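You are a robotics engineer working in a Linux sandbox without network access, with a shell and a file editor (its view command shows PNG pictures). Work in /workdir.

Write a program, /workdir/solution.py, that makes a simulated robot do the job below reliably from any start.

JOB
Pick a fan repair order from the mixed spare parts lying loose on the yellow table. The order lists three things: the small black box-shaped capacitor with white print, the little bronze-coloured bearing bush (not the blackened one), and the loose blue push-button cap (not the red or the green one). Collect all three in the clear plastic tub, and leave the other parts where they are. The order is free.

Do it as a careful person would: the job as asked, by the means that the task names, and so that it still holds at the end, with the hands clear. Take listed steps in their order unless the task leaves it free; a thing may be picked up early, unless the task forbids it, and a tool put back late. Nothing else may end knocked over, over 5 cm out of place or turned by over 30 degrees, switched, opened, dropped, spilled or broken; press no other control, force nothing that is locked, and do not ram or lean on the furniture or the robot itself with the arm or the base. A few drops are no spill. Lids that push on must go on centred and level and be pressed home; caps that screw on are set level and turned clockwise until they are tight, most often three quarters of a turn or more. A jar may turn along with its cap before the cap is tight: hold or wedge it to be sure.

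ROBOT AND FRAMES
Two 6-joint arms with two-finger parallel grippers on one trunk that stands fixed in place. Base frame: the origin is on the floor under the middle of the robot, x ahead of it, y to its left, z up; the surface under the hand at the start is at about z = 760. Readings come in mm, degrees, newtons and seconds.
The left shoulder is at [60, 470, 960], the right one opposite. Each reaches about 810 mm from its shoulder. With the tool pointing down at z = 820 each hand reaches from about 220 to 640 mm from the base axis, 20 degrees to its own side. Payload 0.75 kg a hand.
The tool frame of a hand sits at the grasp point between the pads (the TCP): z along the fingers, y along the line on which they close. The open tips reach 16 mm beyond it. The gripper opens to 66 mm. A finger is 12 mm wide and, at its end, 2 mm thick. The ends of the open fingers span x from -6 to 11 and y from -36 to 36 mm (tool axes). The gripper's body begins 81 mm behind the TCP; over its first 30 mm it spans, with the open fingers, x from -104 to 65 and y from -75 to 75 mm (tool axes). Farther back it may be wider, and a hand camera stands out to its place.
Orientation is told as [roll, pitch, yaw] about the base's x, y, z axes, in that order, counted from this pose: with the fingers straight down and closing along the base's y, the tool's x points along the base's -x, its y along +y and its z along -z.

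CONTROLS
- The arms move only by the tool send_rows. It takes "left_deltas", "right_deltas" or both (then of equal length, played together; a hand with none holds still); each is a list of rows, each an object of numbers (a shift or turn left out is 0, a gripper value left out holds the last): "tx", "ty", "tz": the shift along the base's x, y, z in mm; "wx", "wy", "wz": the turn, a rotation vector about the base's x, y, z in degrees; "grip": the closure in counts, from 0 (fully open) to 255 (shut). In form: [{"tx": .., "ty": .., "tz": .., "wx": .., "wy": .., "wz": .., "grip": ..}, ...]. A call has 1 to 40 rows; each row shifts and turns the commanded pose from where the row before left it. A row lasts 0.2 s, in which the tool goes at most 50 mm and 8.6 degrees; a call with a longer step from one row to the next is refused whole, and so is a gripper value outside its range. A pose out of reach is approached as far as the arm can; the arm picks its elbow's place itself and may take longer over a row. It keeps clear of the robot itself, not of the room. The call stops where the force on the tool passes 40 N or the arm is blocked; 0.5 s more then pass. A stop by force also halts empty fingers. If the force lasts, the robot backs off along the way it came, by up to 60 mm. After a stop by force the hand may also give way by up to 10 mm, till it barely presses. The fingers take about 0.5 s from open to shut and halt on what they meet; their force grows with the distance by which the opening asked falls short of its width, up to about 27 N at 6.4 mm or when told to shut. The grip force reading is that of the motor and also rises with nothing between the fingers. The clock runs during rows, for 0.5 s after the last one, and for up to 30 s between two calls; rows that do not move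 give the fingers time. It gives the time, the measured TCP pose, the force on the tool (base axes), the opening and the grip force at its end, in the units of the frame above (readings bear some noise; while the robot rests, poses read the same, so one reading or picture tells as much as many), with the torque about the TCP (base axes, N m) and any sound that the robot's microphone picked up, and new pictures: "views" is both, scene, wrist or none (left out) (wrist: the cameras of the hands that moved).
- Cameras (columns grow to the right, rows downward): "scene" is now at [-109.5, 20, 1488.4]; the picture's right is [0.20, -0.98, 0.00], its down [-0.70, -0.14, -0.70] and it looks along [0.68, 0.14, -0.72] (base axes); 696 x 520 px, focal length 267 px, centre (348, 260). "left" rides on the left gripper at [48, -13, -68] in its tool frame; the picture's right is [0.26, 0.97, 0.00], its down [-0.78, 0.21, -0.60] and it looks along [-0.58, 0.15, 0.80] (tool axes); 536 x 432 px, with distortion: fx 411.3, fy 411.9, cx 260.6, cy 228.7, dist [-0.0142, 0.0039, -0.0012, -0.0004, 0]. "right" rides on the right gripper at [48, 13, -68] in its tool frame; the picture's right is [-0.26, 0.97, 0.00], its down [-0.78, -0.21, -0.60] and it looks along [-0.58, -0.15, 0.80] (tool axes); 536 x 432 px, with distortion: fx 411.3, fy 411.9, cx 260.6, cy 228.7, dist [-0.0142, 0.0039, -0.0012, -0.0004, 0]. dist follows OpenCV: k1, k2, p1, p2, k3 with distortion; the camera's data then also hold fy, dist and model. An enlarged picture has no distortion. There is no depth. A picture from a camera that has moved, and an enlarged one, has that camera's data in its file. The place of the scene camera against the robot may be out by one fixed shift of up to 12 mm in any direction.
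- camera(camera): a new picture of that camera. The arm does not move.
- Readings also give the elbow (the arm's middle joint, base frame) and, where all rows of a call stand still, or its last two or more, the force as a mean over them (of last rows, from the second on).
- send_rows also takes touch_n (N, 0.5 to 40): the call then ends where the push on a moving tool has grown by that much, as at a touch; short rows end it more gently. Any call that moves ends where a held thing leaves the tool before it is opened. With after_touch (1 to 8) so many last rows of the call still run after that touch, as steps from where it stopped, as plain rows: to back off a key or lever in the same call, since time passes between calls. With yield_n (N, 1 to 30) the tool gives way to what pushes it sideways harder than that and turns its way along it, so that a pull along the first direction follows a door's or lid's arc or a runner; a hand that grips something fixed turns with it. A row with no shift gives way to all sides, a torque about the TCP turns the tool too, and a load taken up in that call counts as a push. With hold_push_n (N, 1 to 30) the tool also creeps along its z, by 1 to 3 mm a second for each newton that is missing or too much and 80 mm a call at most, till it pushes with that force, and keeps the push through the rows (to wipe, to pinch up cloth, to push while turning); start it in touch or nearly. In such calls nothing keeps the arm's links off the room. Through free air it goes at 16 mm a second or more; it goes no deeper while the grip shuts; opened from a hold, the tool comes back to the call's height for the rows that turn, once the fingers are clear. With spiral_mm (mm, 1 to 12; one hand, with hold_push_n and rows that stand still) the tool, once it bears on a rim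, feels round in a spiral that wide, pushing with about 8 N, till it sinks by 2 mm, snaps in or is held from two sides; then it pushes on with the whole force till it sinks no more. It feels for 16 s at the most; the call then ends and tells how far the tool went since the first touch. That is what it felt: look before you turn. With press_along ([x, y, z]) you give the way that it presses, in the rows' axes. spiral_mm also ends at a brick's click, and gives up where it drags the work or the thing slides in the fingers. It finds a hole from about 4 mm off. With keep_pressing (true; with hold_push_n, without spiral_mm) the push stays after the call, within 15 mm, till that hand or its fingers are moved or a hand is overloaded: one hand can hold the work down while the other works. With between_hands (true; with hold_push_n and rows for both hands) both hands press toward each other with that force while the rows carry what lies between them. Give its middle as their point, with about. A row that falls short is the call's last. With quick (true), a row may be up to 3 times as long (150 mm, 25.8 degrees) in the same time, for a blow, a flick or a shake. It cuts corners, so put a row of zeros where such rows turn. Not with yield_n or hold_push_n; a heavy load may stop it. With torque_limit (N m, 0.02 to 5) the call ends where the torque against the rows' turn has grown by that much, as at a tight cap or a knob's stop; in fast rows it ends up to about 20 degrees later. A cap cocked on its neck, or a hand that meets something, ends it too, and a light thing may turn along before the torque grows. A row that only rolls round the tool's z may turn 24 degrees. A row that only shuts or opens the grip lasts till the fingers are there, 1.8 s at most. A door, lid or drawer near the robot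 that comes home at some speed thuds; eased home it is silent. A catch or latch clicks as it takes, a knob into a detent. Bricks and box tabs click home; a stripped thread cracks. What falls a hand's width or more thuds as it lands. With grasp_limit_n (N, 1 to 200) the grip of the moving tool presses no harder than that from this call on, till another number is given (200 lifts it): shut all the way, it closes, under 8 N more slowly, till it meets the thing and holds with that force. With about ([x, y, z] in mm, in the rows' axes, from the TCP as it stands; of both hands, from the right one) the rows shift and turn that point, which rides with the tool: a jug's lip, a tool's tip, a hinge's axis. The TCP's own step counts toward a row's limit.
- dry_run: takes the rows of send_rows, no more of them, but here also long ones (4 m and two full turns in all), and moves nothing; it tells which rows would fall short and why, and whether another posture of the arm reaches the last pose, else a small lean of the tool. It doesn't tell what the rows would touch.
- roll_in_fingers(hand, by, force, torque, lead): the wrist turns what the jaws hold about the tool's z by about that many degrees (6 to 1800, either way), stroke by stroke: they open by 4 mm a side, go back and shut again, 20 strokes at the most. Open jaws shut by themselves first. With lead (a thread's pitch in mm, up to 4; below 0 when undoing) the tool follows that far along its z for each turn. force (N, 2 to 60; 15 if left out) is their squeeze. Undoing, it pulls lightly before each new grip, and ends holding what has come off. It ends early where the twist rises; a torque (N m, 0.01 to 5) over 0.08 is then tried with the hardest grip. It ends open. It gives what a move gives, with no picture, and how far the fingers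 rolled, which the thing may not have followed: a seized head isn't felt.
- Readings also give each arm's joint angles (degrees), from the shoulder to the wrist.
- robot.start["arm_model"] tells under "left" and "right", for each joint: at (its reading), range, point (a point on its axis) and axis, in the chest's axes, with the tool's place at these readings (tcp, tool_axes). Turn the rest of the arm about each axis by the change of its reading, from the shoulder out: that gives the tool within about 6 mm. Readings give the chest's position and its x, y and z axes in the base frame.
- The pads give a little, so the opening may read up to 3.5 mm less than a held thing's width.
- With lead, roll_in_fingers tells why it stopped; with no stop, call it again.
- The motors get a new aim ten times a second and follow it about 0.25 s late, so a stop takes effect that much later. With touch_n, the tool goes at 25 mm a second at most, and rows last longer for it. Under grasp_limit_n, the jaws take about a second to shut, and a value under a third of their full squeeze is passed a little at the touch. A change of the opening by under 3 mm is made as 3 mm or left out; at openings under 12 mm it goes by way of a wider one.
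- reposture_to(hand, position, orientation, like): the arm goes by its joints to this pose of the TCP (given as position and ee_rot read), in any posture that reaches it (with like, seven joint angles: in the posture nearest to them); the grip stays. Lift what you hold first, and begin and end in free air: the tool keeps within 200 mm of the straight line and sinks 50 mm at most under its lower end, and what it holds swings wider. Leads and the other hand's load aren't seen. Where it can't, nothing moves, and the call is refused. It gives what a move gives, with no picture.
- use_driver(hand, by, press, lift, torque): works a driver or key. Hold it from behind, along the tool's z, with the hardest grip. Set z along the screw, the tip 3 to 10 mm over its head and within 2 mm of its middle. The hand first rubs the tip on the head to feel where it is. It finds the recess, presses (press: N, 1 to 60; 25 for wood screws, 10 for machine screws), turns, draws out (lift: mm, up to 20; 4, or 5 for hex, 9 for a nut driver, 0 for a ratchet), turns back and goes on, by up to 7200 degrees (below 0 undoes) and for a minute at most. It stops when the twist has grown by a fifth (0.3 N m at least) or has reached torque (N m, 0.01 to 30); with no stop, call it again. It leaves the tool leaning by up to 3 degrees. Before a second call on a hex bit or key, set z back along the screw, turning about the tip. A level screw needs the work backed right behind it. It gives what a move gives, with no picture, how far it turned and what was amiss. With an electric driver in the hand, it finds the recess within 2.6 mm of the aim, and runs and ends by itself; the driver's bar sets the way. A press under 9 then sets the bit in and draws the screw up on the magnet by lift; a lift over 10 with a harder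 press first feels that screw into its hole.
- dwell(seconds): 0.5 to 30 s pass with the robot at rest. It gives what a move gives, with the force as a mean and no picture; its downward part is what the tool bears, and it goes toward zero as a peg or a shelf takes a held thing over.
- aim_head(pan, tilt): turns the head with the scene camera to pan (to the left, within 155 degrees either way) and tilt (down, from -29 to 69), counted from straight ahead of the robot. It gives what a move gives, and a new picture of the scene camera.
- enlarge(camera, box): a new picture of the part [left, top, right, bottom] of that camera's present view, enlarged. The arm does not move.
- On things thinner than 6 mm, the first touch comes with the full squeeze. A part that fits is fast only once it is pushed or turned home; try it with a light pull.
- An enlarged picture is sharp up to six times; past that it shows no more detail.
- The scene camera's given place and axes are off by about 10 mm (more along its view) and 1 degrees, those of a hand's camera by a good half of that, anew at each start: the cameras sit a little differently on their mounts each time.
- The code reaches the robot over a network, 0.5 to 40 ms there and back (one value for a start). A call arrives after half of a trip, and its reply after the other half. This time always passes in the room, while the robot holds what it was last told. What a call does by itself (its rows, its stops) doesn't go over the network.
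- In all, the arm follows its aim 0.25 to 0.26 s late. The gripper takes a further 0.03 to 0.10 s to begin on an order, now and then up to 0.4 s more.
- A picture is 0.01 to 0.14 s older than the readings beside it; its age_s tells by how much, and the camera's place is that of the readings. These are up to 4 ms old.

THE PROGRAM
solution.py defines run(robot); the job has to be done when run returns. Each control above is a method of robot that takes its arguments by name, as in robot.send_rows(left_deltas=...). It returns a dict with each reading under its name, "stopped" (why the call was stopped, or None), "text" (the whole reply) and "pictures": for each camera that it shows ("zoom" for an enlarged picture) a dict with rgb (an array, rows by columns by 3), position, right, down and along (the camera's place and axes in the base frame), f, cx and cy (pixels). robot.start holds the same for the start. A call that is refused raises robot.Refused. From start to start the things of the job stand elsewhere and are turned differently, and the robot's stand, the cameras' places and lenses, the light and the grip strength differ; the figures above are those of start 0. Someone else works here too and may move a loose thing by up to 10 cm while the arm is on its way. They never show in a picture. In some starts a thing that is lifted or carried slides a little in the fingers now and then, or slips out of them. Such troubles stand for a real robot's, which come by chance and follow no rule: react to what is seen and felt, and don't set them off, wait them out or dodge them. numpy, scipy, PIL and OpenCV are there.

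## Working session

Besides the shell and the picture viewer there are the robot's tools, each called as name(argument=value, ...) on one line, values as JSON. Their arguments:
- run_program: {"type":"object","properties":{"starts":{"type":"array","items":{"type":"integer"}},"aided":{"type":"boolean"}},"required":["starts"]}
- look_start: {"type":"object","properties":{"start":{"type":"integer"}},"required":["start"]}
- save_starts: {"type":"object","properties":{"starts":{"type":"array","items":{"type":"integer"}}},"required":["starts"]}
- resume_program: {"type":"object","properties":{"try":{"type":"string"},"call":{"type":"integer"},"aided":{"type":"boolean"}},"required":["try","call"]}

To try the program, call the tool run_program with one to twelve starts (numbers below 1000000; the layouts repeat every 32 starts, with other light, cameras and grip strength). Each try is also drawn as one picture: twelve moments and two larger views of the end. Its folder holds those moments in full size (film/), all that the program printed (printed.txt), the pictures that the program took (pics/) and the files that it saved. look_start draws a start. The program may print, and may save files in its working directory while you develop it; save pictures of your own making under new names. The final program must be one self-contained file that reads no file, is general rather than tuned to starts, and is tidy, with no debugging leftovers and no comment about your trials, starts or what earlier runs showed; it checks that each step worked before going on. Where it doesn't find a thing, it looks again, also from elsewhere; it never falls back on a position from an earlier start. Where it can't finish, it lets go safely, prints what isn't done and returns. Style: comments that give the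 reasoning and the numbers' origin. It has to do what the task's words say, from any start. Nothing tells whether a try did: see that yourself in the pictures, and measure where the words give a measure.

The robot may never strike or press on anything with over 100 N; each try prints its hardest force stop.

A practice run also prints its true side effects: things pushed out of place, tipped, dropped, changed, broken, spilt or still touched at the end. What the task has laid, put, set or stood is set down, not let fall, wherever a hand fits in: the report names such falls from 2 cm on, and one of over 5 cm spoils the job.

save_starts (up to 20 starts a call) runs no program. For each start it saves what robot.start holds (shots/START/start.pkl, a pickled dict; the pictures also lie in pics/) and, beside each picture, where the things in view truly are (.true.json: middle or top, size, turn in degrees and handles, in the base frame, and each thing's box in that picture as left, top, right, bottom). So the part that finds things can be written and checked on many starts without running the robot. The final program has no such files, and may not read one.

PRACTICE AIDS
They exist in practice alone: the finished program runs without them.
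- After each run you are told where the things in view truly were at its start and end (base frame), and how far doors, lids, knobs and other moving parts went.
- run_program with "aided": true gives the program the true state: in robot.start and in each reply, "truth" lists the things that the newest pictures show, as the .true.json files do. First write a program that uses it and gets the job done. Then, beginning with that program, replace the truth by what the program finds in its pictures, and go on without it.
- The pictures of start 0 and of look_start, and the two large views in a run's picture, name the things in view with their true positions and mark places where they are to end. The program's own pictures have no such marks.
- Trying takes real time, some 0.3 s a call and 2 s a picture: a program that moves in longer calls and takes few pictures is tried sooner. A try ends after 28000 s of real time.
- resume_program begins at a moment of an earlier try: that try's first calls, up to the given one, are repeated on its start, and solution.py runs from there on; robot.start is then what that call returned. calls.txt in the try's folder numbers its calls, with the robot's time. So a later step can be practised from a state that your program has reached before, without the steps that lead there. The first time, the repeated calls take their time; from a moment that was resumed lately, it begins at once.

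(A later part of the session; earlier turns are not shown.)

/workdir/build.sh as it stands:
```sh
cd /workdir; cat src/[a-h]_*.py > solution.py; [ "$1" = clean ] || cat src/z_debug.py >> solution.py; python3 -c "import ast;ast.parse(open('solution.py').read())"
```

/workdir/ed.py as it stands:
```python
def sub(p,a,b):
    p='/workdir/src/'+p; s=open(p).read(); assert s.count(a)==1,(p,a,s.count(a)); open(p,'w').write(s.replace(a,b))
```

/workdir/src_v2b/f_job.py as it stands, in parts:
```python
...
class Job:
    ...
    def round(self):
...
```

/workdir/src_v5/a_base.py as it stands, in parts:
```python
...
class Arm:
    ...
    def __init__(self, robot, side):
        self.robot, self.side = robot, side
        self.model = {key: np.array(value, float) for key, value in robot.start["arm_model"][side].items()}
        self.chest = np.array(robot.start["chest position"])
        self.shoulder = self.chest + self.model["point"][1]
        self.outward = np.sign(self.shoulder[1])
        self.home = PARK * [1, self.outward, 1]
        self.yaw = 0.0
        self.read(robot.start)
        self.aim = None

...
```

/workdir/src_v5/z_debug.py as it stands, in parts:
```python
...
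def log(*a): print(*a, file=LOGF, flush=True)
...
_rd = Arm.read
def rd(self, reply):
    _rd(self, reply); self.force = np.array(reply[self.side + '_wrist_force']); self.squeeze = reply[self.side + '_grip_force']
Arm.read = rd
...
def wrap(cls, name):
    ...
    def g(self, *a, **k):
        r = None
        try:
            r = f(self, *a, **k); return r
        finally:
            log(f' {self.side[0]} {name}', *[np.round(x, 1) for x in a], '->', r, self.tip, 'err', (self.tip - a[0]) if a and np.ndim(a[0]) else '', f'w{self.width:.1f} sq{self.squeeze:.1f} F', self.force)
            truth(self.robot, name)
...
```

run_program(starts=[320,321,323,324,325,326,327,328,330,333,334,350])

```text
start 320: the program ran to its end; ended at 182 s after 186 calls; force stops 0; side effects: none; picture: runs/022_start320/film.png
truly, at the start (base frame, mm): run capacitor middle [439.0, -142.0, 767.0], turned 152.0 degrees; parts tub middle [460.0, 12.0, 780.0], turned 90.0 degrees; bronze bearing bush middle [341.0, 104.0, 765.0], turned -48.0 degrees; spare key cap middle [276.0, -24.0, 769.0], turned -92.0 degrees; blackened worn bush middle [325.0, 180.0, 765.0], turned -90.0 degrees; guard nut middle [480.0, 200.0, 766.0], turned -90.0 degrees; spare key cap middle [305.0, -120.0, 769.0], turned -90.0 degrees; left table drawer middle [440.0, 165.0, 658.0], slid to 0.0 (shut 0.0, open 340.0); spare key cap middle [445.0, -240.0, 769.0], turned -90.0 degrees; socket switch middle [595.0, 372.0, 794.0], turned to -12.0 degrees (shut -12.0, open 12.0); spinner knob middle [440.0, -350.0, 773.0], turned -90.0 degrees
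truly, at the end (base frame, mm): run capacitor middle [443.0, -5.0, 771.0], turned 164.0 degrees; parts tub middle [461.0, 13.0, 780.0], turned 90.0 degrees; bronze bearing bush middle [506.0, -4.0, 769.0], turned -18.0 degrees; spare key cap middle [494.0, 23.0, 773.0], turned -132.0 degrees; spinner knob middle [440.0, -350.0, 773.0], turned -90.0 degrees; spare key cap middle [445.0, -240.0, 769.0], turned -90.0 degrees; blackened worn bush middle [325.0, 180.0, 765.0], turned -90.0 degrees; socket switch middle [595.0, 372.0, 794.0], turned to -12.0 degrees (shut -12.0, open 12.0); guard nut middle [480.0, 200.0, 766.0], turned -90.0 degrees; right table drawer middle [440.0, -380.0, 658.0], slid to 0.0 (shut 0.0, open 340.0); spare key cap middle [305.0, -120.0, 769.0], turned -90.0 degrees; ring clasp middle [635.0, -555.0, 764.0], turned to 50.0 degrees (shut 0.0, open 70.0); left table drawer middle [440.0, 165.0, 658.0], slid to 0.0 (shut 0.0, open 340.0)
truly, parts that move: left table drawer slides from 0 (shut) to 340 (open) mm: 0 at the start, 0 to 0 on the way, 0 at the end; socket switch turns from -12 (shut) to 12 (open) degrees: -12 at the start, -12 to -12 on the way, -12 at the end; right table drawer slides from 0 (shut) to 340 (open) mm: 0 at the start, 0 to 0 on the way, 0 at the end; ring clasp turns from 0 (shut) to 70 (open) degrees: 50 at the start, 50 to 50 on the way, 50 at the end; tilt knob turns from -180 (shut) to 90 (open) degrees: -0 at the start, -0 to -0 on the way, -0 at the end; fan motor turns from -15 (shut) to 23 (open) degrees: 20.2 at the start, 20.2 to 20.2 on the way, 20.2 at the end; motor shaft turns from 0 (shut) to 360 (open) degrees: 0 at the start, 0 to 0 on the way, 0 at the end; high speed button slides from 0 (shut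) to 7 (open) mm: -0 at the start, -0 to -0 on the way, -0 at the end
All three parts are in the tub.

start 321: the program ran to its end; ended at 207 s after 195 calls; force stops 0; side effects: none; picture: runs/022_start321/film.png
truly, at the start (base frame, mm): run capacitor middle [413.0, -80.0, 767.0], turned -68.0 degrees; parts tub middle [547.0, 12.0, 780.0], turned 5.0 degrees; bronze bearing bush middle [322.0, 155.0, 765.0], turned -20.0 degrees; spare key cap middle [495.0, -140.0, 769.0], turned -90.0 degrees; spinner knob middle [490.0, -250.0, 773.0], turned -90.0 degrees; spare key cap middle [355.0, -20.0, 769.0], turned -90.0 degrees; blackened worn bush middle [375.0, 280.0, 765.0], turned -90.0 degrees; right table drawer middle [490.0, -280.0, 658.0], slid to 0.0 (shut 0.0, open 340.0); guard nut middle [530.0, 300.0, 766.0], turned -90.0 degrees; left table drawer middle [490.0, 265.0, 658.0], slid to 0.0 (shut 0.0, open 340.0)
truly, at the end (base frame, mm): run capacitor middle [539.0, -8.0, 771.0], turned -62.0 degrees; parts tub middle [547.0, 12.0, 780.0], turned 5.0 degrees; bronze bearing bush middle [535.0, 38.0, 769.0], turned -34.0 degrees; spare key cap middle [572.0, 38.0, 773.0], turned 143.0 degrees; blackened worn bush middle [375.0, 280.0, 765.0], turned -90.0 degrees; spinner knob middle [490.0, -250.0, 773.0], turned -90.0 degrees; guard nut middle [530.0, 300.0, 766.0], turned -90.0 degrees; socket switch middle [645.0, 472.0, 794.0], turned to -12.0 degrees (shut -12.0, open 12.0); right table drawer middle [490.0, -280.0, 658.0], slid to 0.0 (shut 0.0, open 340.0); left table drawer middle [490.0, 265.0, 658.0], slid to 0.0 (shut 0.0, open 340.0); ring clasp middle [685.0, -455.0, 764.0], turned to 50.0 degrees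 (shut 0.0, open 70.0); spare key cap middle [355.0, -20.0, 769.0], turned -90.0 degrees
truly, parts that move: right table drawer slides from 0 (shut) to 340 (open) mm: 0 at the start, 0 to 0 on the way, 0 at the end; left table drawer slides from 0 (shut) to 340 (open) mm: 0 at the start, 0 to 0 on the way, 0 at the end; socket switch turns from -12 (shut) to 12 (open) degrees: -12 at the start, -12 to -12 on the way, -12 at the end; ring clasp turns from 0 (shut) to 70 (open) degrees: 50 at the start, 50 to 50 on the way, 50 at the end; fan motor turns from -15 (shut) to 23 (open) degrees: 20.2 at the start, 20.2 to 20.2 on the way, 20.2 at the end; tilt knob turns from -180 (shut) to 90 (open) degrees: -0 at the start, -0 to -0 on the way, -0 at the end; motor shaft turns from 0 (shut) to 360 (open) degrees: 0 at the start, 0 to 0 on the way, 0 at the end
Looking again: the capacitor is not where it was
All three parts are in the tub.

start 323: the program ran to its end; ended at 263 s after 277 calls; force stops 0; side effects: none; picture: runs/022_start323/film.png
truly, at the start (base frame, mm): run capacitor middle [305.0, -164.0, 767.0], turned 156.0 degrees; parts tub middle [416.0, -161.0, 780.0], turned 177.0 degrees; bronze bearing bush middle [354.0, 175.0, 765.0], turned -167.0 degrees; spare key cap middle [312.0, -21.0, 769.0], turned -157.0 degrees; blackened worn bush middle [275.0, 130.0, 765.0], turned -90.0 degrees; guard nut middle [430.0, 150.0, 766.0], turned -90.0 degrees; spare key cap middle [395.0, -290.0, 769.0], turned -90.0 degrees; spare key cap middle [255.0, -170.0, 769.0], turned -90.0 degrees; spinner knob middle [390.0, -400.0, 773.0], turned -90.0 degrees; socket switch middle [545.0, 322.0, 794.0], turned to -12.0 degrees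 (shut -12.0, open 12.0)
truly, at the end (base frame, mm): run capacitor middle [402.0, -177.0, 771.0], turned 108.0 degrees; parts tub middle [418.0, -159.0, 780.0], turned 177.0 degrees; bronze bearing bush middle [425.0, -118.0, 769.0], turned -175.0 degrees; spare key cap middle [399.0, -130.0, 773.0], turned 166.0 degrees; spinner knob middle [390.0, -400.0, 773.0], turned -90.0 degrees; spare key cap middle [395.0, -290.0, 769.0], turned -90.0 degrees; socket switch middle [545.0, 322.0, 794.0], turned to -12.0 degrees (shut -12.0, open 12.0); spare key cap middle [255.0, -170.0, 769.0], turned -90.0 degrees; guard nut middle [430.0, 150.0, 766.0], turned -90.0 degrees; blackened worn bush middle [275.0, 130.0, 765.0], turned -90.0 degrees; ring clasp middle [585.0, -605.0, 764.0], turned to 50.0 degrees (shut 0.0, open 70.0)
truly, parts that move: socket switch turns from -12 (shut) to 12 (open) degrees: -12 at the start, -12 to -12 on the way, -12 at the end; ring clasp turns from 0 (shut) to 70 (open) degrees: 50 at the start, 50 to 50 on the way, 50 at the end; motor shaft turns from 0 (shut) to 360 (open) degrees: 0 at the start, 0 to 0 on the way, 0 at the end; fan motor turns from -15 (shut) to 23 (open) degrees: 20.2 at the start, 20.2 to 20.2 on the way, 20.2 at the end
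Looking again: the capacitor is not where it was
All three parts are in the tub.

start 324: the program ran to its end; ended at 923 s after 595 calls; force stops 5, the hardest at 64 N; side effects: none; picture: runs/022_start324/film.png
truly, at the start (base frame, mm): run capacitor middle [263.0, -404.0, 767.0], turned -152.0 degrees; parts tub middle [482.0, -40.0, 780.0], turned -11.0 degrees; bronze bearing bush middle [287.0, 81.0, 765.0], turned 64.0 degrees; spare key cap middle [358.0, 31.0, 769.0], turned -53.0 degrees; guard nut middle [480.0, 100.0, 766.0], turned -90.0 degrees; spare key cap middle [305.0, -220.0, 769.0], turned -90.0 degrees; spare key cap middle [445.0, -340.0, 769.0], turned -90.0 degrees; spinner knob middle [440.0, -450.0, 773.0], turned -90.0 degrees; left table drawer middle [440.0, 65.0, 658.0], slid to 0.0 (shut 0.0, open 340.0); socket switch middle [595.0, 272.0, 794.0], turned to -12.0 degrees (shut -12.0, open 12.0)
truly, at the end (base frame, mm): run capacitor middle [481.0, -53.0, 771.0], turned 138.0 degrees; parts tub middle [482.0, -37.0, 780.0], turned -10.0 degrees; bronze bearing bush middle [500.0, 6.0, 769.0], turned 127.0 degrees; spare key cap middle [465.0, -79.0, 773.0], turned -33.0 degrees; spinner knob middle [440.0, -450.0, 773.0], turned -90.0 degrees; spare key cap middle [445.0, -340.0, 769.0], turned -90.0 degrees; spare key cap middle [305.0, -220.0, 769.0], turned -90.0 degrees; socket switch middle [595.0, 272.0, 794.0], turned to -12.0 degrees (shut -12.0, open 12.0); right table drawer middle [440.0, -480.0, 658.0], slid to 0.0 (shut 0.0, open 340.0); blackened worn bush middle [325.0, 80.0, 765.0], turned -90.0 degrees; guard nut middle [480.0, 100.0, 766.0], turned -90.0 degrees
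truly, parts that move: left table drawer slides from 0 (shut) to 340 (open) mm: 0 at the start, 0 to 0 on the way, 0 at the end; socket switch turns from -12 (shut) to 12 (open) degrees: -12 at the start, -12 to -12 on the way, -12 at the end; right table drawer slides from 0 (shut) to 340 (open) mm: 0 at the start, 0 to 0 on the way, 0 at the end; ring clasp turns from 0 (shut) to 70 (open) degrees: 50 at the start, 50 to 50 on the way, 50 at the end; motor shaft turns from 0 (shut) to 360 (open) degrees: 0 at the start, 0 to 0 on the way, 0 at the end; tilt knob turns from -180 (shut) to 90 (open) degrees: -0 at the start, -0 to -0 on the way, -0 at the end; high speed button slides from 0 (shut) to 7 (open) mm: -0 at the start, -0 to -0 on the way, -0 at the end; medium speed button slides from 0 (shut) to 7 (open) mm: -0 at the start, -0 to -0 on the way, -0 at the end
Looking again: the fingers did not come down on the table beside the capacitor
Looking again: the capacitor is not where it was
Looking again: the capacitor is not where it was
Looking again: the capacitor is not where it was
Looking again: the bronze bush is not in view
Looking again: the bronze bush is not in view
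Looking again: the bronze bush is not in view
Looking again: stopped in row 11 (right hand): the force on the tool passed its limit at 55 N (the readings are from after the stop); the commanded pose is now the measured one
Looking again: stopped (right hand): the force on the tool passed its limit at 40 N (the readings are from after the stop); the commanded pose is now the measured one
Looking again: the bronze bush is not in view
Looking again: stopped in row 11 (right hand): the force on the tool passed its limit at 59 N (the readings are from after the stop); the commanded pose is now the measured one
Looking again: stopped in row 12 (right hand): the force on the tool passed its limit at 58 N (the readings are from after the stop); the commanded pose is now the measured one
Looking again: the fingers did not come down on the table beside the capacitor
Looking again: stopped in row 12 (right hand): the force on the tool passed its limit at 64 N (the readings are from after the stop); the commanded pose is now the measured one
Looking again: the fingers did not close on the capacitor
All three parts are in the tub.

start 325: the program ran to its end; ended at 187 s after 189 calls; force stops 0; side effects: none; picture: runs/022_start325/film.png
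truly, at the start (base frame, mm): run capacitor middle [421.0, -247.0, 767.0], turned -80.0 degrees; parts tub middle [437.0, -82.0, 780.0], turned -169.0 degrees; bronze bearing bush middle [345.0, 95.0, 765.0], turned -80.0 degrees; spare key cap middle [341.0, 11.0, 769.0], turned 83.0 degrees; spare key cap middle [255.0, -170.0, 769.0], turned -90.0 degrees; blackened worn bush middle [275.0, 130.0, 765.0], turned -90.0 degrees; spare key cap middle [395.0, -290.0, 769.0], turned -90.0 degrees; guard nut middle [430.0, 150.0, 766.0], turned -90.0 degrees; spinner knob middle [390.0, -400.0, 773.0], turned -90.0 degrees; socket switch middle [545.0, 322.0, 794.0], turned to -12.0 degrees (shut -12.0, open 12.0)
truly, at the end (base frame, mm): run capacitor middle [433.0, -93.0, 771.0], turned -67.0 degrees; parts tub middle [438.0, -81.0, 780.0], turned -169.0 degrees; bronze bearing bush middle [434.0, -46.0, 769.0], turned -67.0 degrees; spare key cap middle [413.0, -50.0, 773.0], turned -8.0 degrees; spinner knob middle [390.0, -400.0, 773.0], turned -90.0 degrees; spare key cap middle [395.0, -290.0, 769.0], turned -90.0 degrees; socket switch middle [545.0, 322.0, 794.0], turned to -12.0 degrees (shut -12.0, open 12.0); spare key cap middle [255.0, -170.0, 769.0], turned -90.0 degrees; guard nut middle [430.0, 150.0, 766.0], turned -90.0 degrees; blackened worn bush middle [275.0, 130.0, 765.0], turned -90.0 degrees; ring clasp middle [585.0, -605.0, 764.0], turned to 50.0 degrees (shut 0.0, open 70.0)
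truly, parts that move: socket switch turns from -12 (shut) to 12 (open) degrees: -12 at the start, -12 to -12 on the way, -12 at the end; ring clasp turns from 0 (shut) to 70 (open) degrees: 50 at the start, 50 to 50 on the way, 50 at the end; motor shaft turns from 0 (shut) to 360 (open) degrees: 0 at the start, 0 to 0 on the way, 0 at the end; tilt knob turns from -180 (shut) to 90 (open) degrees: -0 at the start, -0 to -0 on the way, -0 at the end; high speed button slides from 0 (shut) to 7 (open) mm: -0 at the start, -0 to -0 on the way, -0 at the end; medium speed button slides from 0 (shut) to 7 (open) mm: -0 at the start, -0 to -0 on the way, -0 at the end; low speed button slides from 0 (shut) to 7 (open) mm: -0 at the start, -0 to -0 on the way, -0 at the end
Looking again: the capacitor is not where it was
All three parts are in the tub.

start 326: the program ran to its end; ended at 178 s after 176 calls; force stops 0; side effects: none; picture: runs/022_start326/film.png
truly, at the start (base frame, mm): run capacitor middle [328.0, -176.0, 767.0], turned -18.0 degrees; parts tub middle [479.0, -168.0, 780.0], turned 152.0 degrees; bronze bearing bush middle [352.0, 119.0, 765.0], turned -5.0 degrees; spare key cap middle [386.0, -30.0, 769.0], turned -162.0 degrees; blackened worn bush middle [325.0, 80.0, 765.0], turned -90.0 degrees; spare key cap middle [305.0, -220.0, 769.0], turned -90.0 degrees; guard nut middle [480.0, 100.0, 766.0], turned -90.0 degrees; spare key cap middle [445.0, -340.0, 769.0], turned -90.0 degrees; left table drawer middle [440.0, 65.0, 658.0], slid to 0.0 (shut 0.0, open 340.0); spinner knob middle [440.0, -450.0, 773.0], turned -90.0 degrees
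truly, at the end (base frame, mm): run capacitor middle [467.0, -192.0, 771.0], turned -28.0 degrees; parts tub middle [481.0, -167.0, 780.0], turned 151.0 degrees; bronze bearing bush middle [508.0, -133.0, 769.0], turned 0.0 degrees; spare key cap middle [486.0, -137.0, 773.0], turned 159.0 degrees; spinner knob middle [440.0, -450.0, 773.0], turned -90.0 degrees; spare key cap middle [445.0, -340.0, 769.0], turned -90.0 degrees; spare key cap middle [305.0, -220.0, 769.0], turned -90.0 degrees; socket switch middle [595.0, 272.0, 794.0], turned to -12.0 degrees (shut -12.0, open 12.0); right table drawer middle [440.0, -480.0, 658.0], slid to 0.0 (shut 0.0, open 340.0); blackened worn bush middle [325.0, 80.0, 765.0], turned -90.0 degrees; guard nut middle [480.0, 100.0, 766.0], turned -90.0 degrees
truly, parts that move: left table drawer slides from 0 (shut) to 340 (open) mm: 0 at the start, 0 to 0 on the way, 0 at the end; socket switch turns from -12 (shut) to 12 (open) degrees: -12 at the start, -12 to -12 on the way, -12 at the end; right table drawer slides from 0 (shut) to 340 (open) mm: 0 at the start, 0 to 0 on the way, 0 at the end; tilt knob turns from -180 (shut) to 90 (open) degrees: -0 at the start, -0 to -0 on the way, -0 at the end; fan motor turns from -15 (shut) to 23 (open) degrees: 20.2 at the start, 20.2 to 20.2 on the way, 20.2 at the end
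All three parts are in the tub.

start 327: the program ran to its end; ended at 192 s after 187 calls; force stops 0; side effects: none; picture: runs/022_start327/film.png
truly, at the start (base frame, mm): run capacitor middle [380.0, -204.0, 767.0], turned 50.0 degrees; parts tub middle [486.0, -35.0, 780.0], turned 1.0 degrees; bronze bearing bush middle [400.0, 196.0, 765.0], turned 78.0 degrees; spare key cap middle [311.0, 35.0, 769.0], turned -129.0 degrees; blackened worn bush middle [325.0, 280.0, 765.0], turned -90.0 degrees; spare key cap middle [305.0, -20.0, 769.0], turned -90.0 degrees; spare key cap middle [445.0, -140.0, 769.0], turned -90.0 degrees; spinner knob middle [440.0, -250.0, 773.0], turned -90.0 degrees; guard nut middle [480.0, 300.0, 766.0], turned -90.0 degrees; left table drawer middle [440.0, 265.0, 658.0], slid to 0.0 (shut 0.0, open 340.0); right table drawer middle [440.0, -280.0, 658.0], slid to 0.0 (shut 0.0, open 340.0)
truly, at the end (base frame, mm): run capacitor middle [488.0, -57.0, 771.0], turned 44.0 degrees; parts tub middle [488.0, -35.0, 780.0], turned 0.0 degrees; bronze bearing bush middle [483.0, -7.0, 769.0], turned 68.0 degrees; spare key cap middle [497.0, 9.0, 773.0], turned -119.0 degrees; blackened worn bush middle [325.0, 280.0, 765.0], turned -90.0 degrees; spinner knob middle [440.0, -250.0, 773.0], turned -90.0 degrees; guard nut middle [480.0, 300.0, 766.0], turned -90.0 degrees; socket switch middle [595.0, 472.0, 794.0], turned to -12.0 degrees (shut -12.0, open 12.0); spare key cap middle [445.0, -140.0, 769.0], turned -90.0 degrees; right table drawer middle [440.0, -280.0, 658.0], slid to 0.0 (shut 0.0, open 340.0); left table drawer middle [440.0, 265.0, 658.0], slid to 0.0 (shut 0.0, open 340.0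); ring clasp middle [635.0, -455.0, 764.0], turned to 50.0 degrees (shut 0.0, open 70.0); spare key cap middle [305.0, -20.0, 769.0], turned -90.0 degrees
truly, parts that move: left table drawer slides from 0 (shut) to 340 (open) mm: 0 at the start, 0 to 0 on the way, 0 at the end; right table drawer slides from 0 (shut) to 340 (open) mm: 0 at the start, 0 to 0 on the way, 0 at the end; socket switch turns from -12 (shut) to 12 (open) degrees: -12 at the start, -12 to -12 on the way, -12 at the end; ring clasp turns from 0 (shut) to 70 (open) degrees: 50 at the start, 50 to 50 on the way, 50 at the end; motor shaft turns from 0 (shut) to 360 (open) degrees: 0 at the start, 0 to 0 on the way, 0 at the end; tilt knob turns from -180 (shut) to 90 (open) degrees: -0 at the start, -0 to -0 on the way, -0 at the end; fan motor turns from -15 (shut) to 23 (open) degrees: 20.2 at the start, 20.2 to 20.2 on the way, 20.2 at the end
Looking again: the capacitor is not where it was
All three parts are in the tub.

start 328: the program ran to its end; ended at 174 s after 178 calls; force stops 0; side effects: none; picture: runs/022_start328/film.png
truly, at the start (base frame, mm): run capacitor middle [349.0, -184.0, 767.0], turned -101.0 degrees; parts tub middle [484.0, -70.0, 780.0], turned 24.0 degrees; bronze bearing bush middle [339.0, 17.0, 765.0], turned 100.0 degrees; spare key cap middle [291.0, 88.0, 769.0], turned -57.0 degrees; spare key cap middle [305.0, -70.0, 769.0], turned -90.0 degrees; blackened worn bush middle [325.0, 230.0, 765.0], turned -90.0 degrees; guard nut middle [480.0, 250.0, 766.0], turned -90.0 degrees; spare key cap middle [445.0, -190.0, 769.0], turned -90.0 degrees; left table drawer middle [440.0, 215.0, 658.0], slid to 0.0 (shut 0.0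, open 340.0); spinner knob middle [440.0, -300.0, 773.0], turned -90.0 degrees
truly, at the end (base frame, mm): run capacitor middle [486.0, -87.0, 771.0], turned -48.0 degrees; parts tub middle [487.0, -67.0, 780.0], turned 24.0 degrees; bronze bearing bush middle [451.0, -46.0, 769.0], turned 62.0 degrees; spare key cap middle [497.0, -30.0, 773.0], turned -64.0 degrees; spinner knob middle [440.0, -300.0, 773.0], turned -90.0 degrees; blackened worn bush middle [325.0, 230.0, 765.0], turned -90.0 degrees; guard nut middle [480.0, 250.0, 766.0], turned -90.0 degrees; spare key cap middle [445.0, -190.0, 769.0], turned -90.0 degrees; socket switch middle [595.0, 422.0, 794.0], turned to -12.0 degrees (shut -12.0, open 12.0); right table drawer middle [440.0, -330.0, 658.0], slid to 0.0 (shut 0.0, open 340.0); ring clasp middle [635.0, -505.0, 764.0], turned to 50.0 degrees (shut 0.0, open 70.0); spare key cap middle [305.0, -70.0, 769.0], turned -90.0 degrees; left table drawer middle [440.0, 215.0, 658.0], slid to 0.0 (shut 0.0, open 340.0)
truly, parts that move: left table drawer slides from 0 (shut) to 340 (open) mm: 0 at the start, 0 to 0 on the way, 0 at the end; socket switch turns from -12 (shut) to 12 (open) degrees: -12 at the start, -12 to -12 on the way, -12 at the end; right table drawer slides from 0 (shut) to 340 (open) mm: 0 at the start, 0 to 0 on the way, 0 at the end; ring clasp turns from 0 (shut) to 70 (open) degrees: 50 at the start, 50 to 50 on the way, 50 at the end; motor shaft turns from 0 (shut) to 360 (open) degrees: 0 at the start, 0 to 0 on the way, 0 at the end; fan motor turns from -15 (shut) to 23 (open) degrees: 20.2 at the start, 20.2 to 20.2 on the way, 20.2 at the end
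All three parts are in the tub.

start 330: the program ran to its end; ended at 168 s after 176 calls; force stops 0; side effects: none; picture: runs/022_start330/film.png
truly, at the start (base frame, mm): run capacitor middle [420.0, -228.0, 767.0], turned 35.0 degrees; parts tub middle [413.0, -89.0, 780.0], turned -154.0 degrees; bronze bearing bush middle [348.0, 168.0, 765.0], turned -56.0 degrees; spare key cap middle [290.0, -98.0, 769.0], turned 82.0 degrees; spare key cap middle [395.0, -290.0, 769.0], turned -90.0 degrees; blackened worn bush middle [275.0, 130.0, 765.0], turned -90.0 degrees; spinner knob middle [390.0, -400.0, 773.0], turned -90.0 degrees; guard nut middle [430.0, 150.0, 766.0], turned -90.0 degrees; spare key cap middle [255.0, -170.0, 769.0], turned -90.0 degrees; socket switch middle [545.0, 322.0, 794.0], turned to -12.0 degrees (shut -12.0, open 12.0); microfibre towel middle [743.0, -327.0, 773.0], its own corners [[776.0, -342.0, 763.0], [552.0, -379.0, 764.0], [774.0, -258.0, 790.0], [929.0, -296.0, 774.0]], 56% lying open
truly, at the end (base frame, mm): run capacitor middle [413.0, -108.0, 771.0], turned 133.0 degrees; parts tub middle [415.0, -85.0, 780.0], turned -154.0 degrees; bronze bearing bush middle [392.0, -56.0, 769.0], turned -69.0 degrees; spare key cap middle [420.0, -49.0, 773.0], turned 52.0 degrees; spinner knob middle [390.0, -400.0, 773.0], turned -90.0 degrees; spare key cap middle [395.0, -290.0, 769.0], turned -90.0 degrees; socket switch middle [545.0, 322.0, 794.0], turned to -12.0 degrees (shut -12.0, open 12.0); spare key cap middle [255.0, -170.0, 769.0], turned -90.0 degrees; guard nut middle [430.0, 150.0, 766.0], turned -90.0 degrees; blackened worn bush middle [275.0, 130.0, 765.0], turned -90.0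 degrees; ring clasp middle [585.0, -605.0, 764.0], turned to 50.0 degrees (shut 0.0, open 70.0)
truly, parts that move: socket switch turns from -12 (shut) to 12 (open) degrees: -12 at the start, -12 to -12 on the way, -12 at the end; ring clasp turns from 0 (shut) to 70 (open) degrees: 50 at the start, 50 to 50 on the way, 50 at the end; motor shaft turns from 0 (shut) to 360 (open) degrees: 0 at the start, 0 to 0 on the way, 0 at the end; tilt knob turns from -180 (shut) to 90 (open) degrees: -0 at the start, -0 to -0 on the way, -0 at the end
All three parts are in the tub.

start 333: the program ran to its end; ended at 186 s after 189 calls; force stops 0; side effects: none; picture: runs/022_start333/film.png
truly, at the start (base frame, mm): run capacitor middle [348.0, -159.0, 767.0], turned 147.0 degrees; parts tub middle [530.0, 40.0, 780.0], turned 37.0 degrees; bronze bearing bush middle [301.0, 58.0, 765.0], turned -18.0 degrees; spare key cap middle [300.0, 10.0, 769.0], turned 148.0 degrees; spare key cap middle [355.0, -70.0, 769.0], turned -90.0 degrees; blackened worn bush middle [375.0, 230.0, 765.0], turned -90.0 degrees; spare key cap middle [495.0, -190.0, 769.0], turned -90.0 degrees; spinner knob middle [490.0, -300.0, 773.0], turned -90.0 degrees; guard nut middle [530.0, 250.0, 766.0], turned -90.0 degrees; left table drawer middle [490.0, 215.0, 658.0], slid to 0.0 (shut 0.0, open 340.0); right table drawer middle [490.0, -330.0, 658.0], slid to 0.0 (shut 0.0, open 340.0)
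truly, at the end (base frame, mm): run capacitor middle [532.0, 36.0, 771.0], turned 138.0 degrees; parts tub middle [532.0, 40.0, 780.0], turned 37.0 degrees; bronze bearing bush middle [503.0, 66.0, 769.0], turned -1.0 degrees; spare key cap middle [569.0, 16.0, 773.0], turned 171.0 degrees; blackened worn bush middle [375.0, 230.0, 765.0], turned -90.0 degrees; spinner knob middle [490.0, -300.0, 773.0], turned -90.0 degrees; guard nut middle [530.0, 250.0, 766.0], turned -90.0 degrees; spare key cap middle [495.0, -190.0, 769.0], turned -90.0 degrees; socket switch middle [644.0, 422.0, 794.0], turned to -12.0 degrees (shut -12.0, open 12.0); right table drawer middle [490.0, -330.0, 658.0], slid to 0.0 (shut 0.0, open 340.0); spare key cap middle [355.0, -70.0, 769.0], turned -90.0 degrees; left table drawer middle [490.0, 215.0, 658.0], slid to 0.0 (shut 0.0, open 340.0); ring clasp middle [685.0, -505.0, 764.0], turned to 50.0 degrees (shut 0.0, open 70.0)
truly, parts that move: left table drawer slides from 0 (shut) to 340 (open) mm: 0 at the start, 0 to 0 on the way, 0 at the end; right table drawer slides from 0 (shut) to 340 (open) mm: 0 at the start, 0 to 0 on the way, 0 at the end; socket switch turns from -12 (shut) to 12 (open) degrees: -12 at the start, -12 to -12 on the way, -12 at the end; ring clasp turns from 0 (shut) to 70 (open) degrees: 50 at the start, 50 to 50 on the way, 50 at the end; tilt knob turns from -180 (shut) to 90 (open) degrees: -0 at the start, -0 to -0 on the way, -0 at the end; motor shaft turns from 0 (shut) to 360 (open) degrees: 0 at the start, 0 to 0 on the way, 0 at the end; high speed button slides from 0 (shut) to 7 (open) mm: -0 at the start, -0 to -0 on the way, -0 at the end; medium speed button slides from 0 (shut) to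 7 (open) mm: -0 at the start, -0 to -0 on the way, -0 at the end
All three parts are in the tub.

start 334: the program ran to its end; ended at 185 s after 181 calls; force stops 0; side effects: none; picture: runs/022_start334/film.png
truly, at the start (base frame, mm): run capacitor middle [324.0, -175.0, 767.0], turned -151.0 degrees; parts tub middle [482.0, -18.0, 780.0], turned -73.0 degrees; bronze bearing bush middle [479.0, 105.0, 765.0], turned -65.0 degrees; spare key cap middle [299.0, 95.0, 769.0], turned 159.0 degrees; spare key cap middle [305.0, -120.0, 769.0], turned -90.0 degrees; blackened worn bush middle [325.0, 180.0, 765.0], turned -90.0 degrees; spare key cap middle [445.0, -240.0, 769.0], turned -90.0 degrees; guard nut middle [480.0, 200.0, 766.0], turned -90.0 degrees; spinner knob middle [440.0, -350.0, 773.0], turned -90.0 degrees; left table drawer middle [440.0, 165.0, 658.0], slid to 0.0 (shut 0.0, open 340.0); socket switch middle [595.0, 372.0, 794.0], turned to -12.0 degrees (shut -12.0, open 12.0); right table drawer middle [440.0, -380.0, 658.0], slid to 0.0 (shut 0.0, open 340.0)
truly, at the end (base frame, mm): run capacitor middle [455.0, -22.0, 771.0], turned 142.0 degrees; parts tub middle [484.0, -18.0, 780.0], turned -73.0 degrees; bronze bearing bush middle [508.0, -3.0, 769.0], turned -92.0 degrees; spare key cap middle [524.0, 4.0, 773.0], turned 115.0 degrees; spinner knob middle [440.0, -350.0, 773.0], turned -90.0 degrees; spare key cap middle [445.0, -240.0, 769.0], turned -90.0 degrees; blackened worn bush middle [325.0, 180.0, 765.0], turned -90.0 degrees; socket switch middle [595.0, 372.0, 794.0], turned to -12.0 degrees (shut -12.0, open 12.0); guard nut middle [480.0, 200.0, 766.0], turned -90.0 degrees;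 right table drawer middle [440.0, -380.0, 658.0], slid to 0.0 (shut 0.0, open 340.0); spare key cap middle [305.0, -120.0, 769.0], turned -90.0 degrees; ring clasp middle [635.0, -555.0, 764.0], turned to 50.0 degrees (shut 0.0, open 70.0); left table drawer middle [440.0, 165.0, 658.0], slid to 0.0 (shut 0.0, open 340.0)
truly, parts that move: left table drawer slides from 0 (shut) to 340 (open) mm: 0 at the start, 0 to 0 on the way, 0 at the end; socket switch turns from -12 (shut) to 12 (open) degrees: -12 at the start, -12 to -12 on the way, -12 at the end; right table drawer slides from 0 (shut) to 340 (open) mm: 0 at the start, 0 to 0 on the way, 0 at the end; ring clasp turns from 0 (shut) to 70 (open) degrees: 50 at the start, 50 to 50 on the way, 50 at the end; tilt knob turns from -180 (shut) to 90 (open) degrees: -0 at the start, -0 to -0 on the way, -0 at the end; motor shaft turns from 0 (shut) to 360 (open) degrees: 0 at the start, 0 to 0 on the way, 0 at the end; fan motor turns from -15 (shut) to 23 (open) degrees: 20.2 at the start, 20.2 to 20.2 on the way, 20.2 at the end
All three parts are in the tub.

start 350: the program ran to its end; ended at 175 s after 179 calls; force stops 0; side effects: none; picture: runs/022_start350/film.png
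truly, at the start (base frame, mm): run capacitor middle [434.0, -139.0, 767.0], turned -56.0 degrees; parts tub middle [570.0, 30.0, 780.0], turned 45.0 degrees; spare key cap middle [406.0, 52.0, 769.0], turned -157.0 degrees; blackened worn bush middle [425.0, 280.0, 765.0], turned -90.0 degrees; spare key cap middle [405.0, -20.0, 769.0], turned -90.0 degrees; guard nut middle [580.0, 300.0, 766.0], turned -90.0 degrees; spare key cap middle [545.0, -140.0, 769.0], turned -90.0 degrees; spinner knob middle [540.0, -250.0, 773.0], turned -90.0 degrees; left table drawer middle [540.0, 265.0, 658.0], slid to 0.0 (shut 0.0, open 340.0); right table drawer middle [540.0, -280.0, 658.0], slid to 0.0 (shut 0.0, open 340.0); socket switch middle [695.0, 472.0, 794.0], turned to -12.0 degrees (shut -12.0, open 12.0)
truly, at the end (base frame, mm): run capacitor middle [589.0, 20.0, 771.0], turned -51.0 degrees; parts tub middle [573.0, 26.0, 780.0], turned 45.0 degrees; bronze bearing bush middle [538.0, 55.0, 769.0], turned -160.0 degrees; spare key cap middle [569.0, 43.0, 773.0], turned -159.0 degrees; blackened worn bush middle [425.0, 280.0, 765.0], turned -90.0 degrees; spinner knob middle [540.0, -250.0, 773.0], turned -90.0 degrees; guard nut middle [580.0, 300.0, 766.0], turned -90.0 degrees; spare key cap middle [545.0, -140.0, 769.0], turned -90.0 degrees; right table drawer middle [540.0, -280.0, 658.0], slid to 0.0 (shut 0.0, open 340.0); socket switch middle [695.0, 472.0, 794.0], turned to -12.0 degrees (shut -12.0, open 12.0); left table drawer middle [540.0, 265.0, 658.0], slid to 0.0 (shut 0.0, open 340.0); spare key cap middle [405.0, -20.0, 769.0], turned -90.0 degrees
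truly, parts that move: left table drawer slides from 0 (shut) to 340 (open) mm: 0 at the start, 0 to 0 on the way, 0 at the end; right table drawer slides from 0 (shut) to 340 (open) mm: 0 at the start, 0 to 0 on the way, 0 at the end; socket switch turns from -12 (shut) to 12 (open) degrees: -12 at the start, -12 to -12 on the way, -12 at the end; tilt knob turns from -180 (shut) to 90 (open) degrees: -0 at the start, -0 to -0 on the way, -0 at the end; motor shaft turns from 0 (shut) to 360 (open) degrees: 0 at the start, 0 to 0 on the way, 0 at the end
All three parts are in the tub.
```

View /workdir/runs/022_start324/film.png

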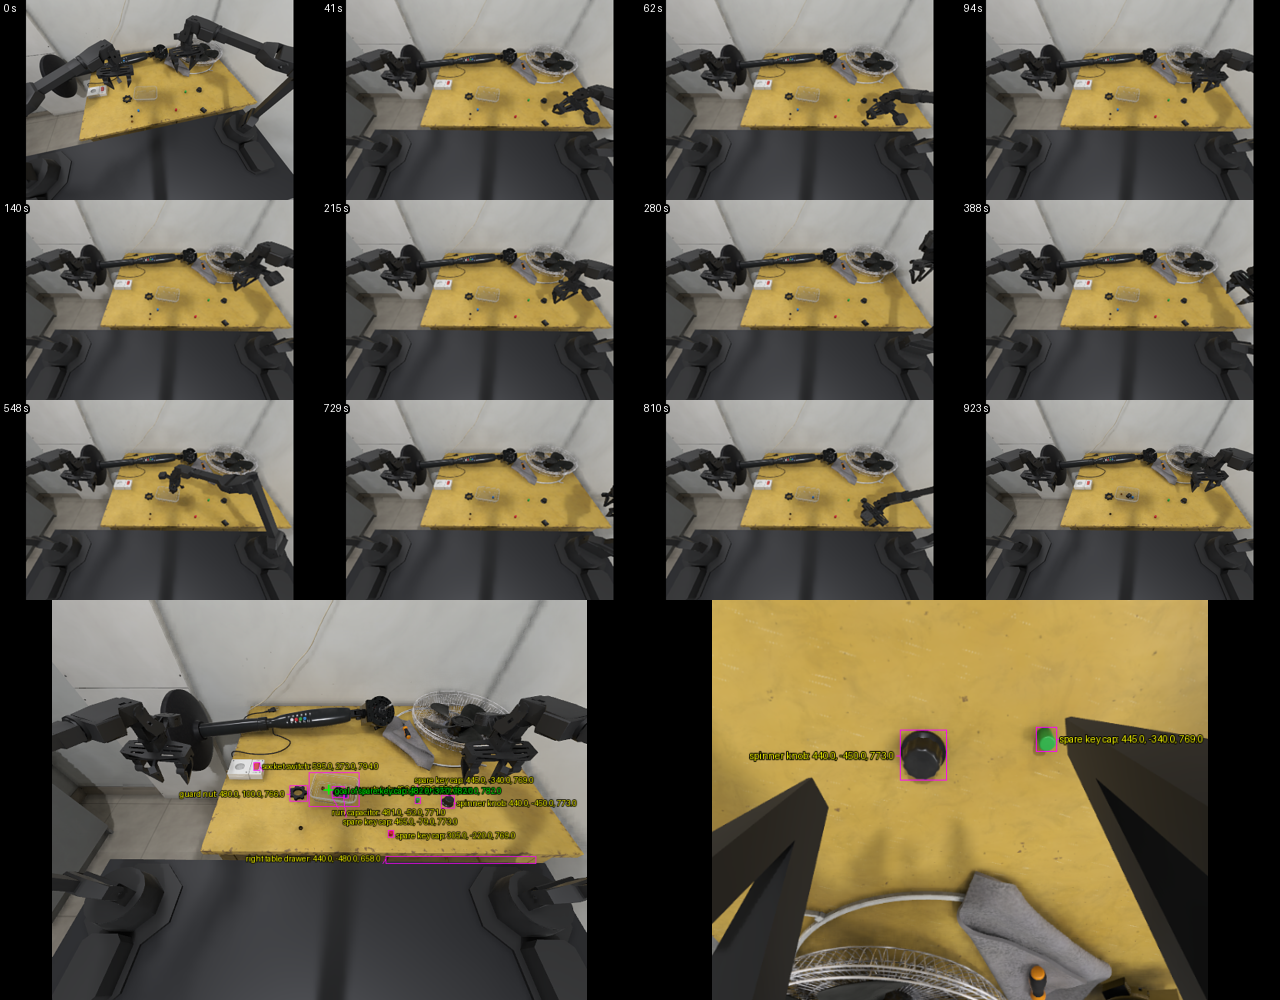

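```bash
cd /workdir && ls runs/022_start324; ls runs/022_start324/pics | grep png | tr '\n' ' ' | sed 's/.png//g'; echo; sed -n 1,45p runs/022_start324/calls.txt | tr '\n' ';'
```

```text
calls.txt
film
film.png
pics
printed.txt
solution.py
000_left 000_right 000_scene 001_scene 006_zoom 007_zoom 008_zoom 012_right 016_zoom 017_right 021_right 026_right 032_right 117_zoom 118_zoom 119_zoom 125_right 129_zoom 130_right 133_right 138_right 146_zoom 147_zoom 148_zoom 153_right 157_zoom 158_right 160_right 166_right 173_zoom 174_zoom 175_zoom 181_right 185_zoom 186_right 189_right 195_right 200_right 205_zoom 206_zoom 207_zoom 213_right 219_zoom 220_zoom 221_zoom 227_right 236_zoom 237_zoom 238_zoom 247_right 261_zoom 262_zoom 263_zoom 269_right 277_zoom 278_zoom 279_zoom 284_right 289_right 300_zoom 301_zoom 302_zoom 305_right 308_right 312_right 315_right 319_right 322_right 326_right 329_right 339_zoom 340_zoom 341_zoom 344_right 347_zoom 348_right 350_right 365_right 395_zoom 396_zoom 397_zoom 401_right 404_zoom 405_right 408_right 413_right 418_right 440_zoom 441_zoom 442_zoom 445_right 448_right 452_right 455_right 458_right 462_right 465_right 468_right 478_zoom 479_zoom 480_zoom 483_right 486_zoom 487_right 489_right 512_zoom 513_zoom 514_zoom 516_right 518_right 525_right 528_zoom 529_right 531_right 551_right 553_right 579_zoom 580_zoom 581_zoom 583_right 585_right 592_right 595_zoom 596_right 598_right 614_right 616_right 645_zoom 646_zoom 647_zoom 
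1 2.1 s aim_head;2 4.0 s reposture_to;3 4.8 s send_rows;4 6.1 s reposture_to;5 6.8 s send_rows;6 6.9 s enlarge;7 6.9 s enlarge;8 7.0 s enlarge;9 15.3 s send_rows;10 16.2 s send_rows;11 16.2 s camera;12 17.4 s send_rows;13 24.8 s send_rows;14 24.9 s enlarge;15 25.5 s camera;16 30.5 s send_rows;17 31.2 s send_rows;18 31.2 s camera;19 32.3 s send_rows;20 33.1 s send_rows;21 33.8 s send_rows;22 34.5 s send_rows;23 34.6 s camera;24 35.5 s send_rows;25 36.2 s send_rows;26 37.0 s send_rows;27 37.7 s send_rows;28 37.7 s camera;29 38.6 s send_rows;30 39.4 s send_rows;31 40.1 s send_rows;32 40.9 s send_rows;33 41.6 s send_rows;34 42.3 s send_rows;35 43.1 s send_rows;36 43.8 s send_rows;37 44.5 s send_rows;38 45.3 s send_rows;39 46.0 s send_rows;40 46.8 s send_rows;41 47.5 s send_rows;42 48.2 s send_rows;43 49.0 s send_rows;44 49.7 s send_rows;45 50.4 s send_rows;
```

```bash
cd /workdir && python3 - <<'EOF'
from ed import sub
sub('z_debug.py',"""f'w{self.width:.1f} sq{self.squeeze:.1f} F', self.force)""","""f'w{self.width:.1f} sq{self.squeeze:.1f} F', self.force, f'yaw {self.yaw:.0f} lean {self.lean:.0f} q', self.q.round())""")
sub('z_debug.py',"""    _rd(self, reply); self.force""","""    if len(reply.get('text', '')) and ('short' in reply['text'] or reply.get('stopped')) and 'arm_model' not in reply: log('   TEXT', reply['text'].split('time_s')[0][:300].replace('\\n', ' '))
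    _rd(self, reply); self.force""")
import pickle
s=pickle.load(open('shots/222/start.pkl','rb')); print(s['arm_model']['right']['range'], s['arm_model']['left']['range'])
EOF
sh build.sh
```

```text
[[-175.0, 175.0], [-104.0, 70.0], [0.0, 0.0], [2.0, 178.0], [-175.0, 175.0], [-105.0, 126.0], [-175.0, 175.0]] [[-175.0, 175.0], [-104.0, 70.0], [0.0, 0.0], [2.0, 178.0], [-175.0, 175.0], [-105.0, 126.0], [-175.0, 175.0]]
```

run_program(starts=[324], aided=true)

```text
start 324: the program ran to its end; ended at 733 s after 409 calls; force stops 6, the hardest at 79 N; side effects: none; picture: runs/023_start324/film.png
truly, at the start (base frame, mm): run capacitor middle [263.0, -404.0, 767.0], turned -152.0 degrees; parts tub middle [482.0, -40.0, 780.0], turned -11.0 degrees; bronze bearing bush middle [287.0, 81.0, 765.0], turned 64.0 degrees; spare key cap middle [358.0, 31.0, 769.0], turned -53.0 degrees; guard nut middle [480.0, 100.0, 766.0], turned -90.0 degrees; spare key cap middle [305.0, -220.0, 769.0], turned -90.0 degrees; spare key cap middle [445.0, -340.0, 769.0], turned -90.0 degrees; spinner knob middle [440.0, -450.0, 773.0], turned -90.0 degrees; left table drawer middle [440.0, 65.0, 658.0], slid to 0.0 (shut 0.0, open 340.0); socket switch middle [595.0, 272.0, 794.0], turned to -12.0 degrees (shut -12.0, open 12.0)
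truly, at the end (base frame, mm): run capacitor middle [263.0, -404.0, 767.0], turned -152.0 degrees; parts tub middle [482.0, -40.0, 780.0], turned -11.0 degrees; bronze bearing bush middle [287.0, 81.0, 765.0], turned 64.0 degrees; spare key cap middle [358.0, 31.0, 769.0], turned -53.0 degrees; spinner knob middle [440.0, -450.0, 773.0], turned -90.0 degrees; spare key cap middle [445.0, -340.0, 769.0], turned -90.0 degrees; spare key cap middle [305.0, -220.0, 769.0], turned -90.0 degrees; socket switch middle [595.0, 272.0, 794.0], turned to -12.0 degrees (shut -12.0, open 12.0); right table drawer middle [440.0, -480.0, 658.0], slid to 0.0 (shut 0.0, open 340.0); blackened worn bush middle [325.0, 80.0, 765.0], turned -90.0 degrees; guard nut middle [480.0, 100.0, 766.0], turned -90.0 degrees
truly, parts that move: left table drawer slides from 0 (shut) to 340 (open) mm: 0 at the start, 0 to 0 on the way, 0 at the end; socket switch turns from -12 (shut) to 12 (open) degrees: -12 at the start, -12 to -12 on the way, -12 at the end; right table drawer slides from 0 (shut) to 340 (open) mm: 0 at the start, 0 to 0 on the way, 0 at the end; ring clasp turns from 0 (shut) to 70 (open) degrees: 50 at the start, 50 to 50 on the way, 50 at the end; motor shaft turns from 0 (shut) to 360 (open) degrees: 0 at the start, 0 to 0 on the way, 0 at the end
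Looking again: the fingers did not come down on the table beside the capacitor
Looking again: the capacitor is not where it was
Looking again: the capacitor is not where it was
Looking again: the capacitor is not where it was
Looking again: the bronze bush is not in view
Looking again: the bronze bush is not in view
Looking again: the bronze bush is not in view
Looking again: stopped in row 11 (right hand): the force on the tool passed its limit at 49 N (the readings are from after the stop); the commanded pose is now the measured one
Looking again: stopped in row 1 (right hand): the force on the tool passed its limit at 40 N (the readings are from after the stop); the commanded pose is now the measured one
Looking again: the bronze bush is not in view
Looking again: the blue cap is not in view
Looking again: stopped in row 10 (right hand): the force on the tool passed its limit at 67 N (the readings are from after the stop); the commanded pose is now the measured one
Looking again: the blue cap is not in view
Looking again: the blue cap is not in view
Looking again: the blue cap is not in view
Looking again: stopped in row 11 (right hand): the force on the tool passed its limit at 79 N (the readings are from after the stop); the commanded pose is now the measured one
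Looking again: stopped (right hand): the force on the tool passed its limit at 40 N (the readings are from after the stop); the commanded pose is now the measured one
Looking again: the capacitor is not where it was
Looking again: stopped in row 11 (right hand): the force on the tool passed its limit at 56 N (the readings are from after the stop); the commanded pose is now the measured one
Looking again: the fingers did not close on the capacitor
Not done. Not seen in the tub: capacitor, bronze bush, blue cap
```

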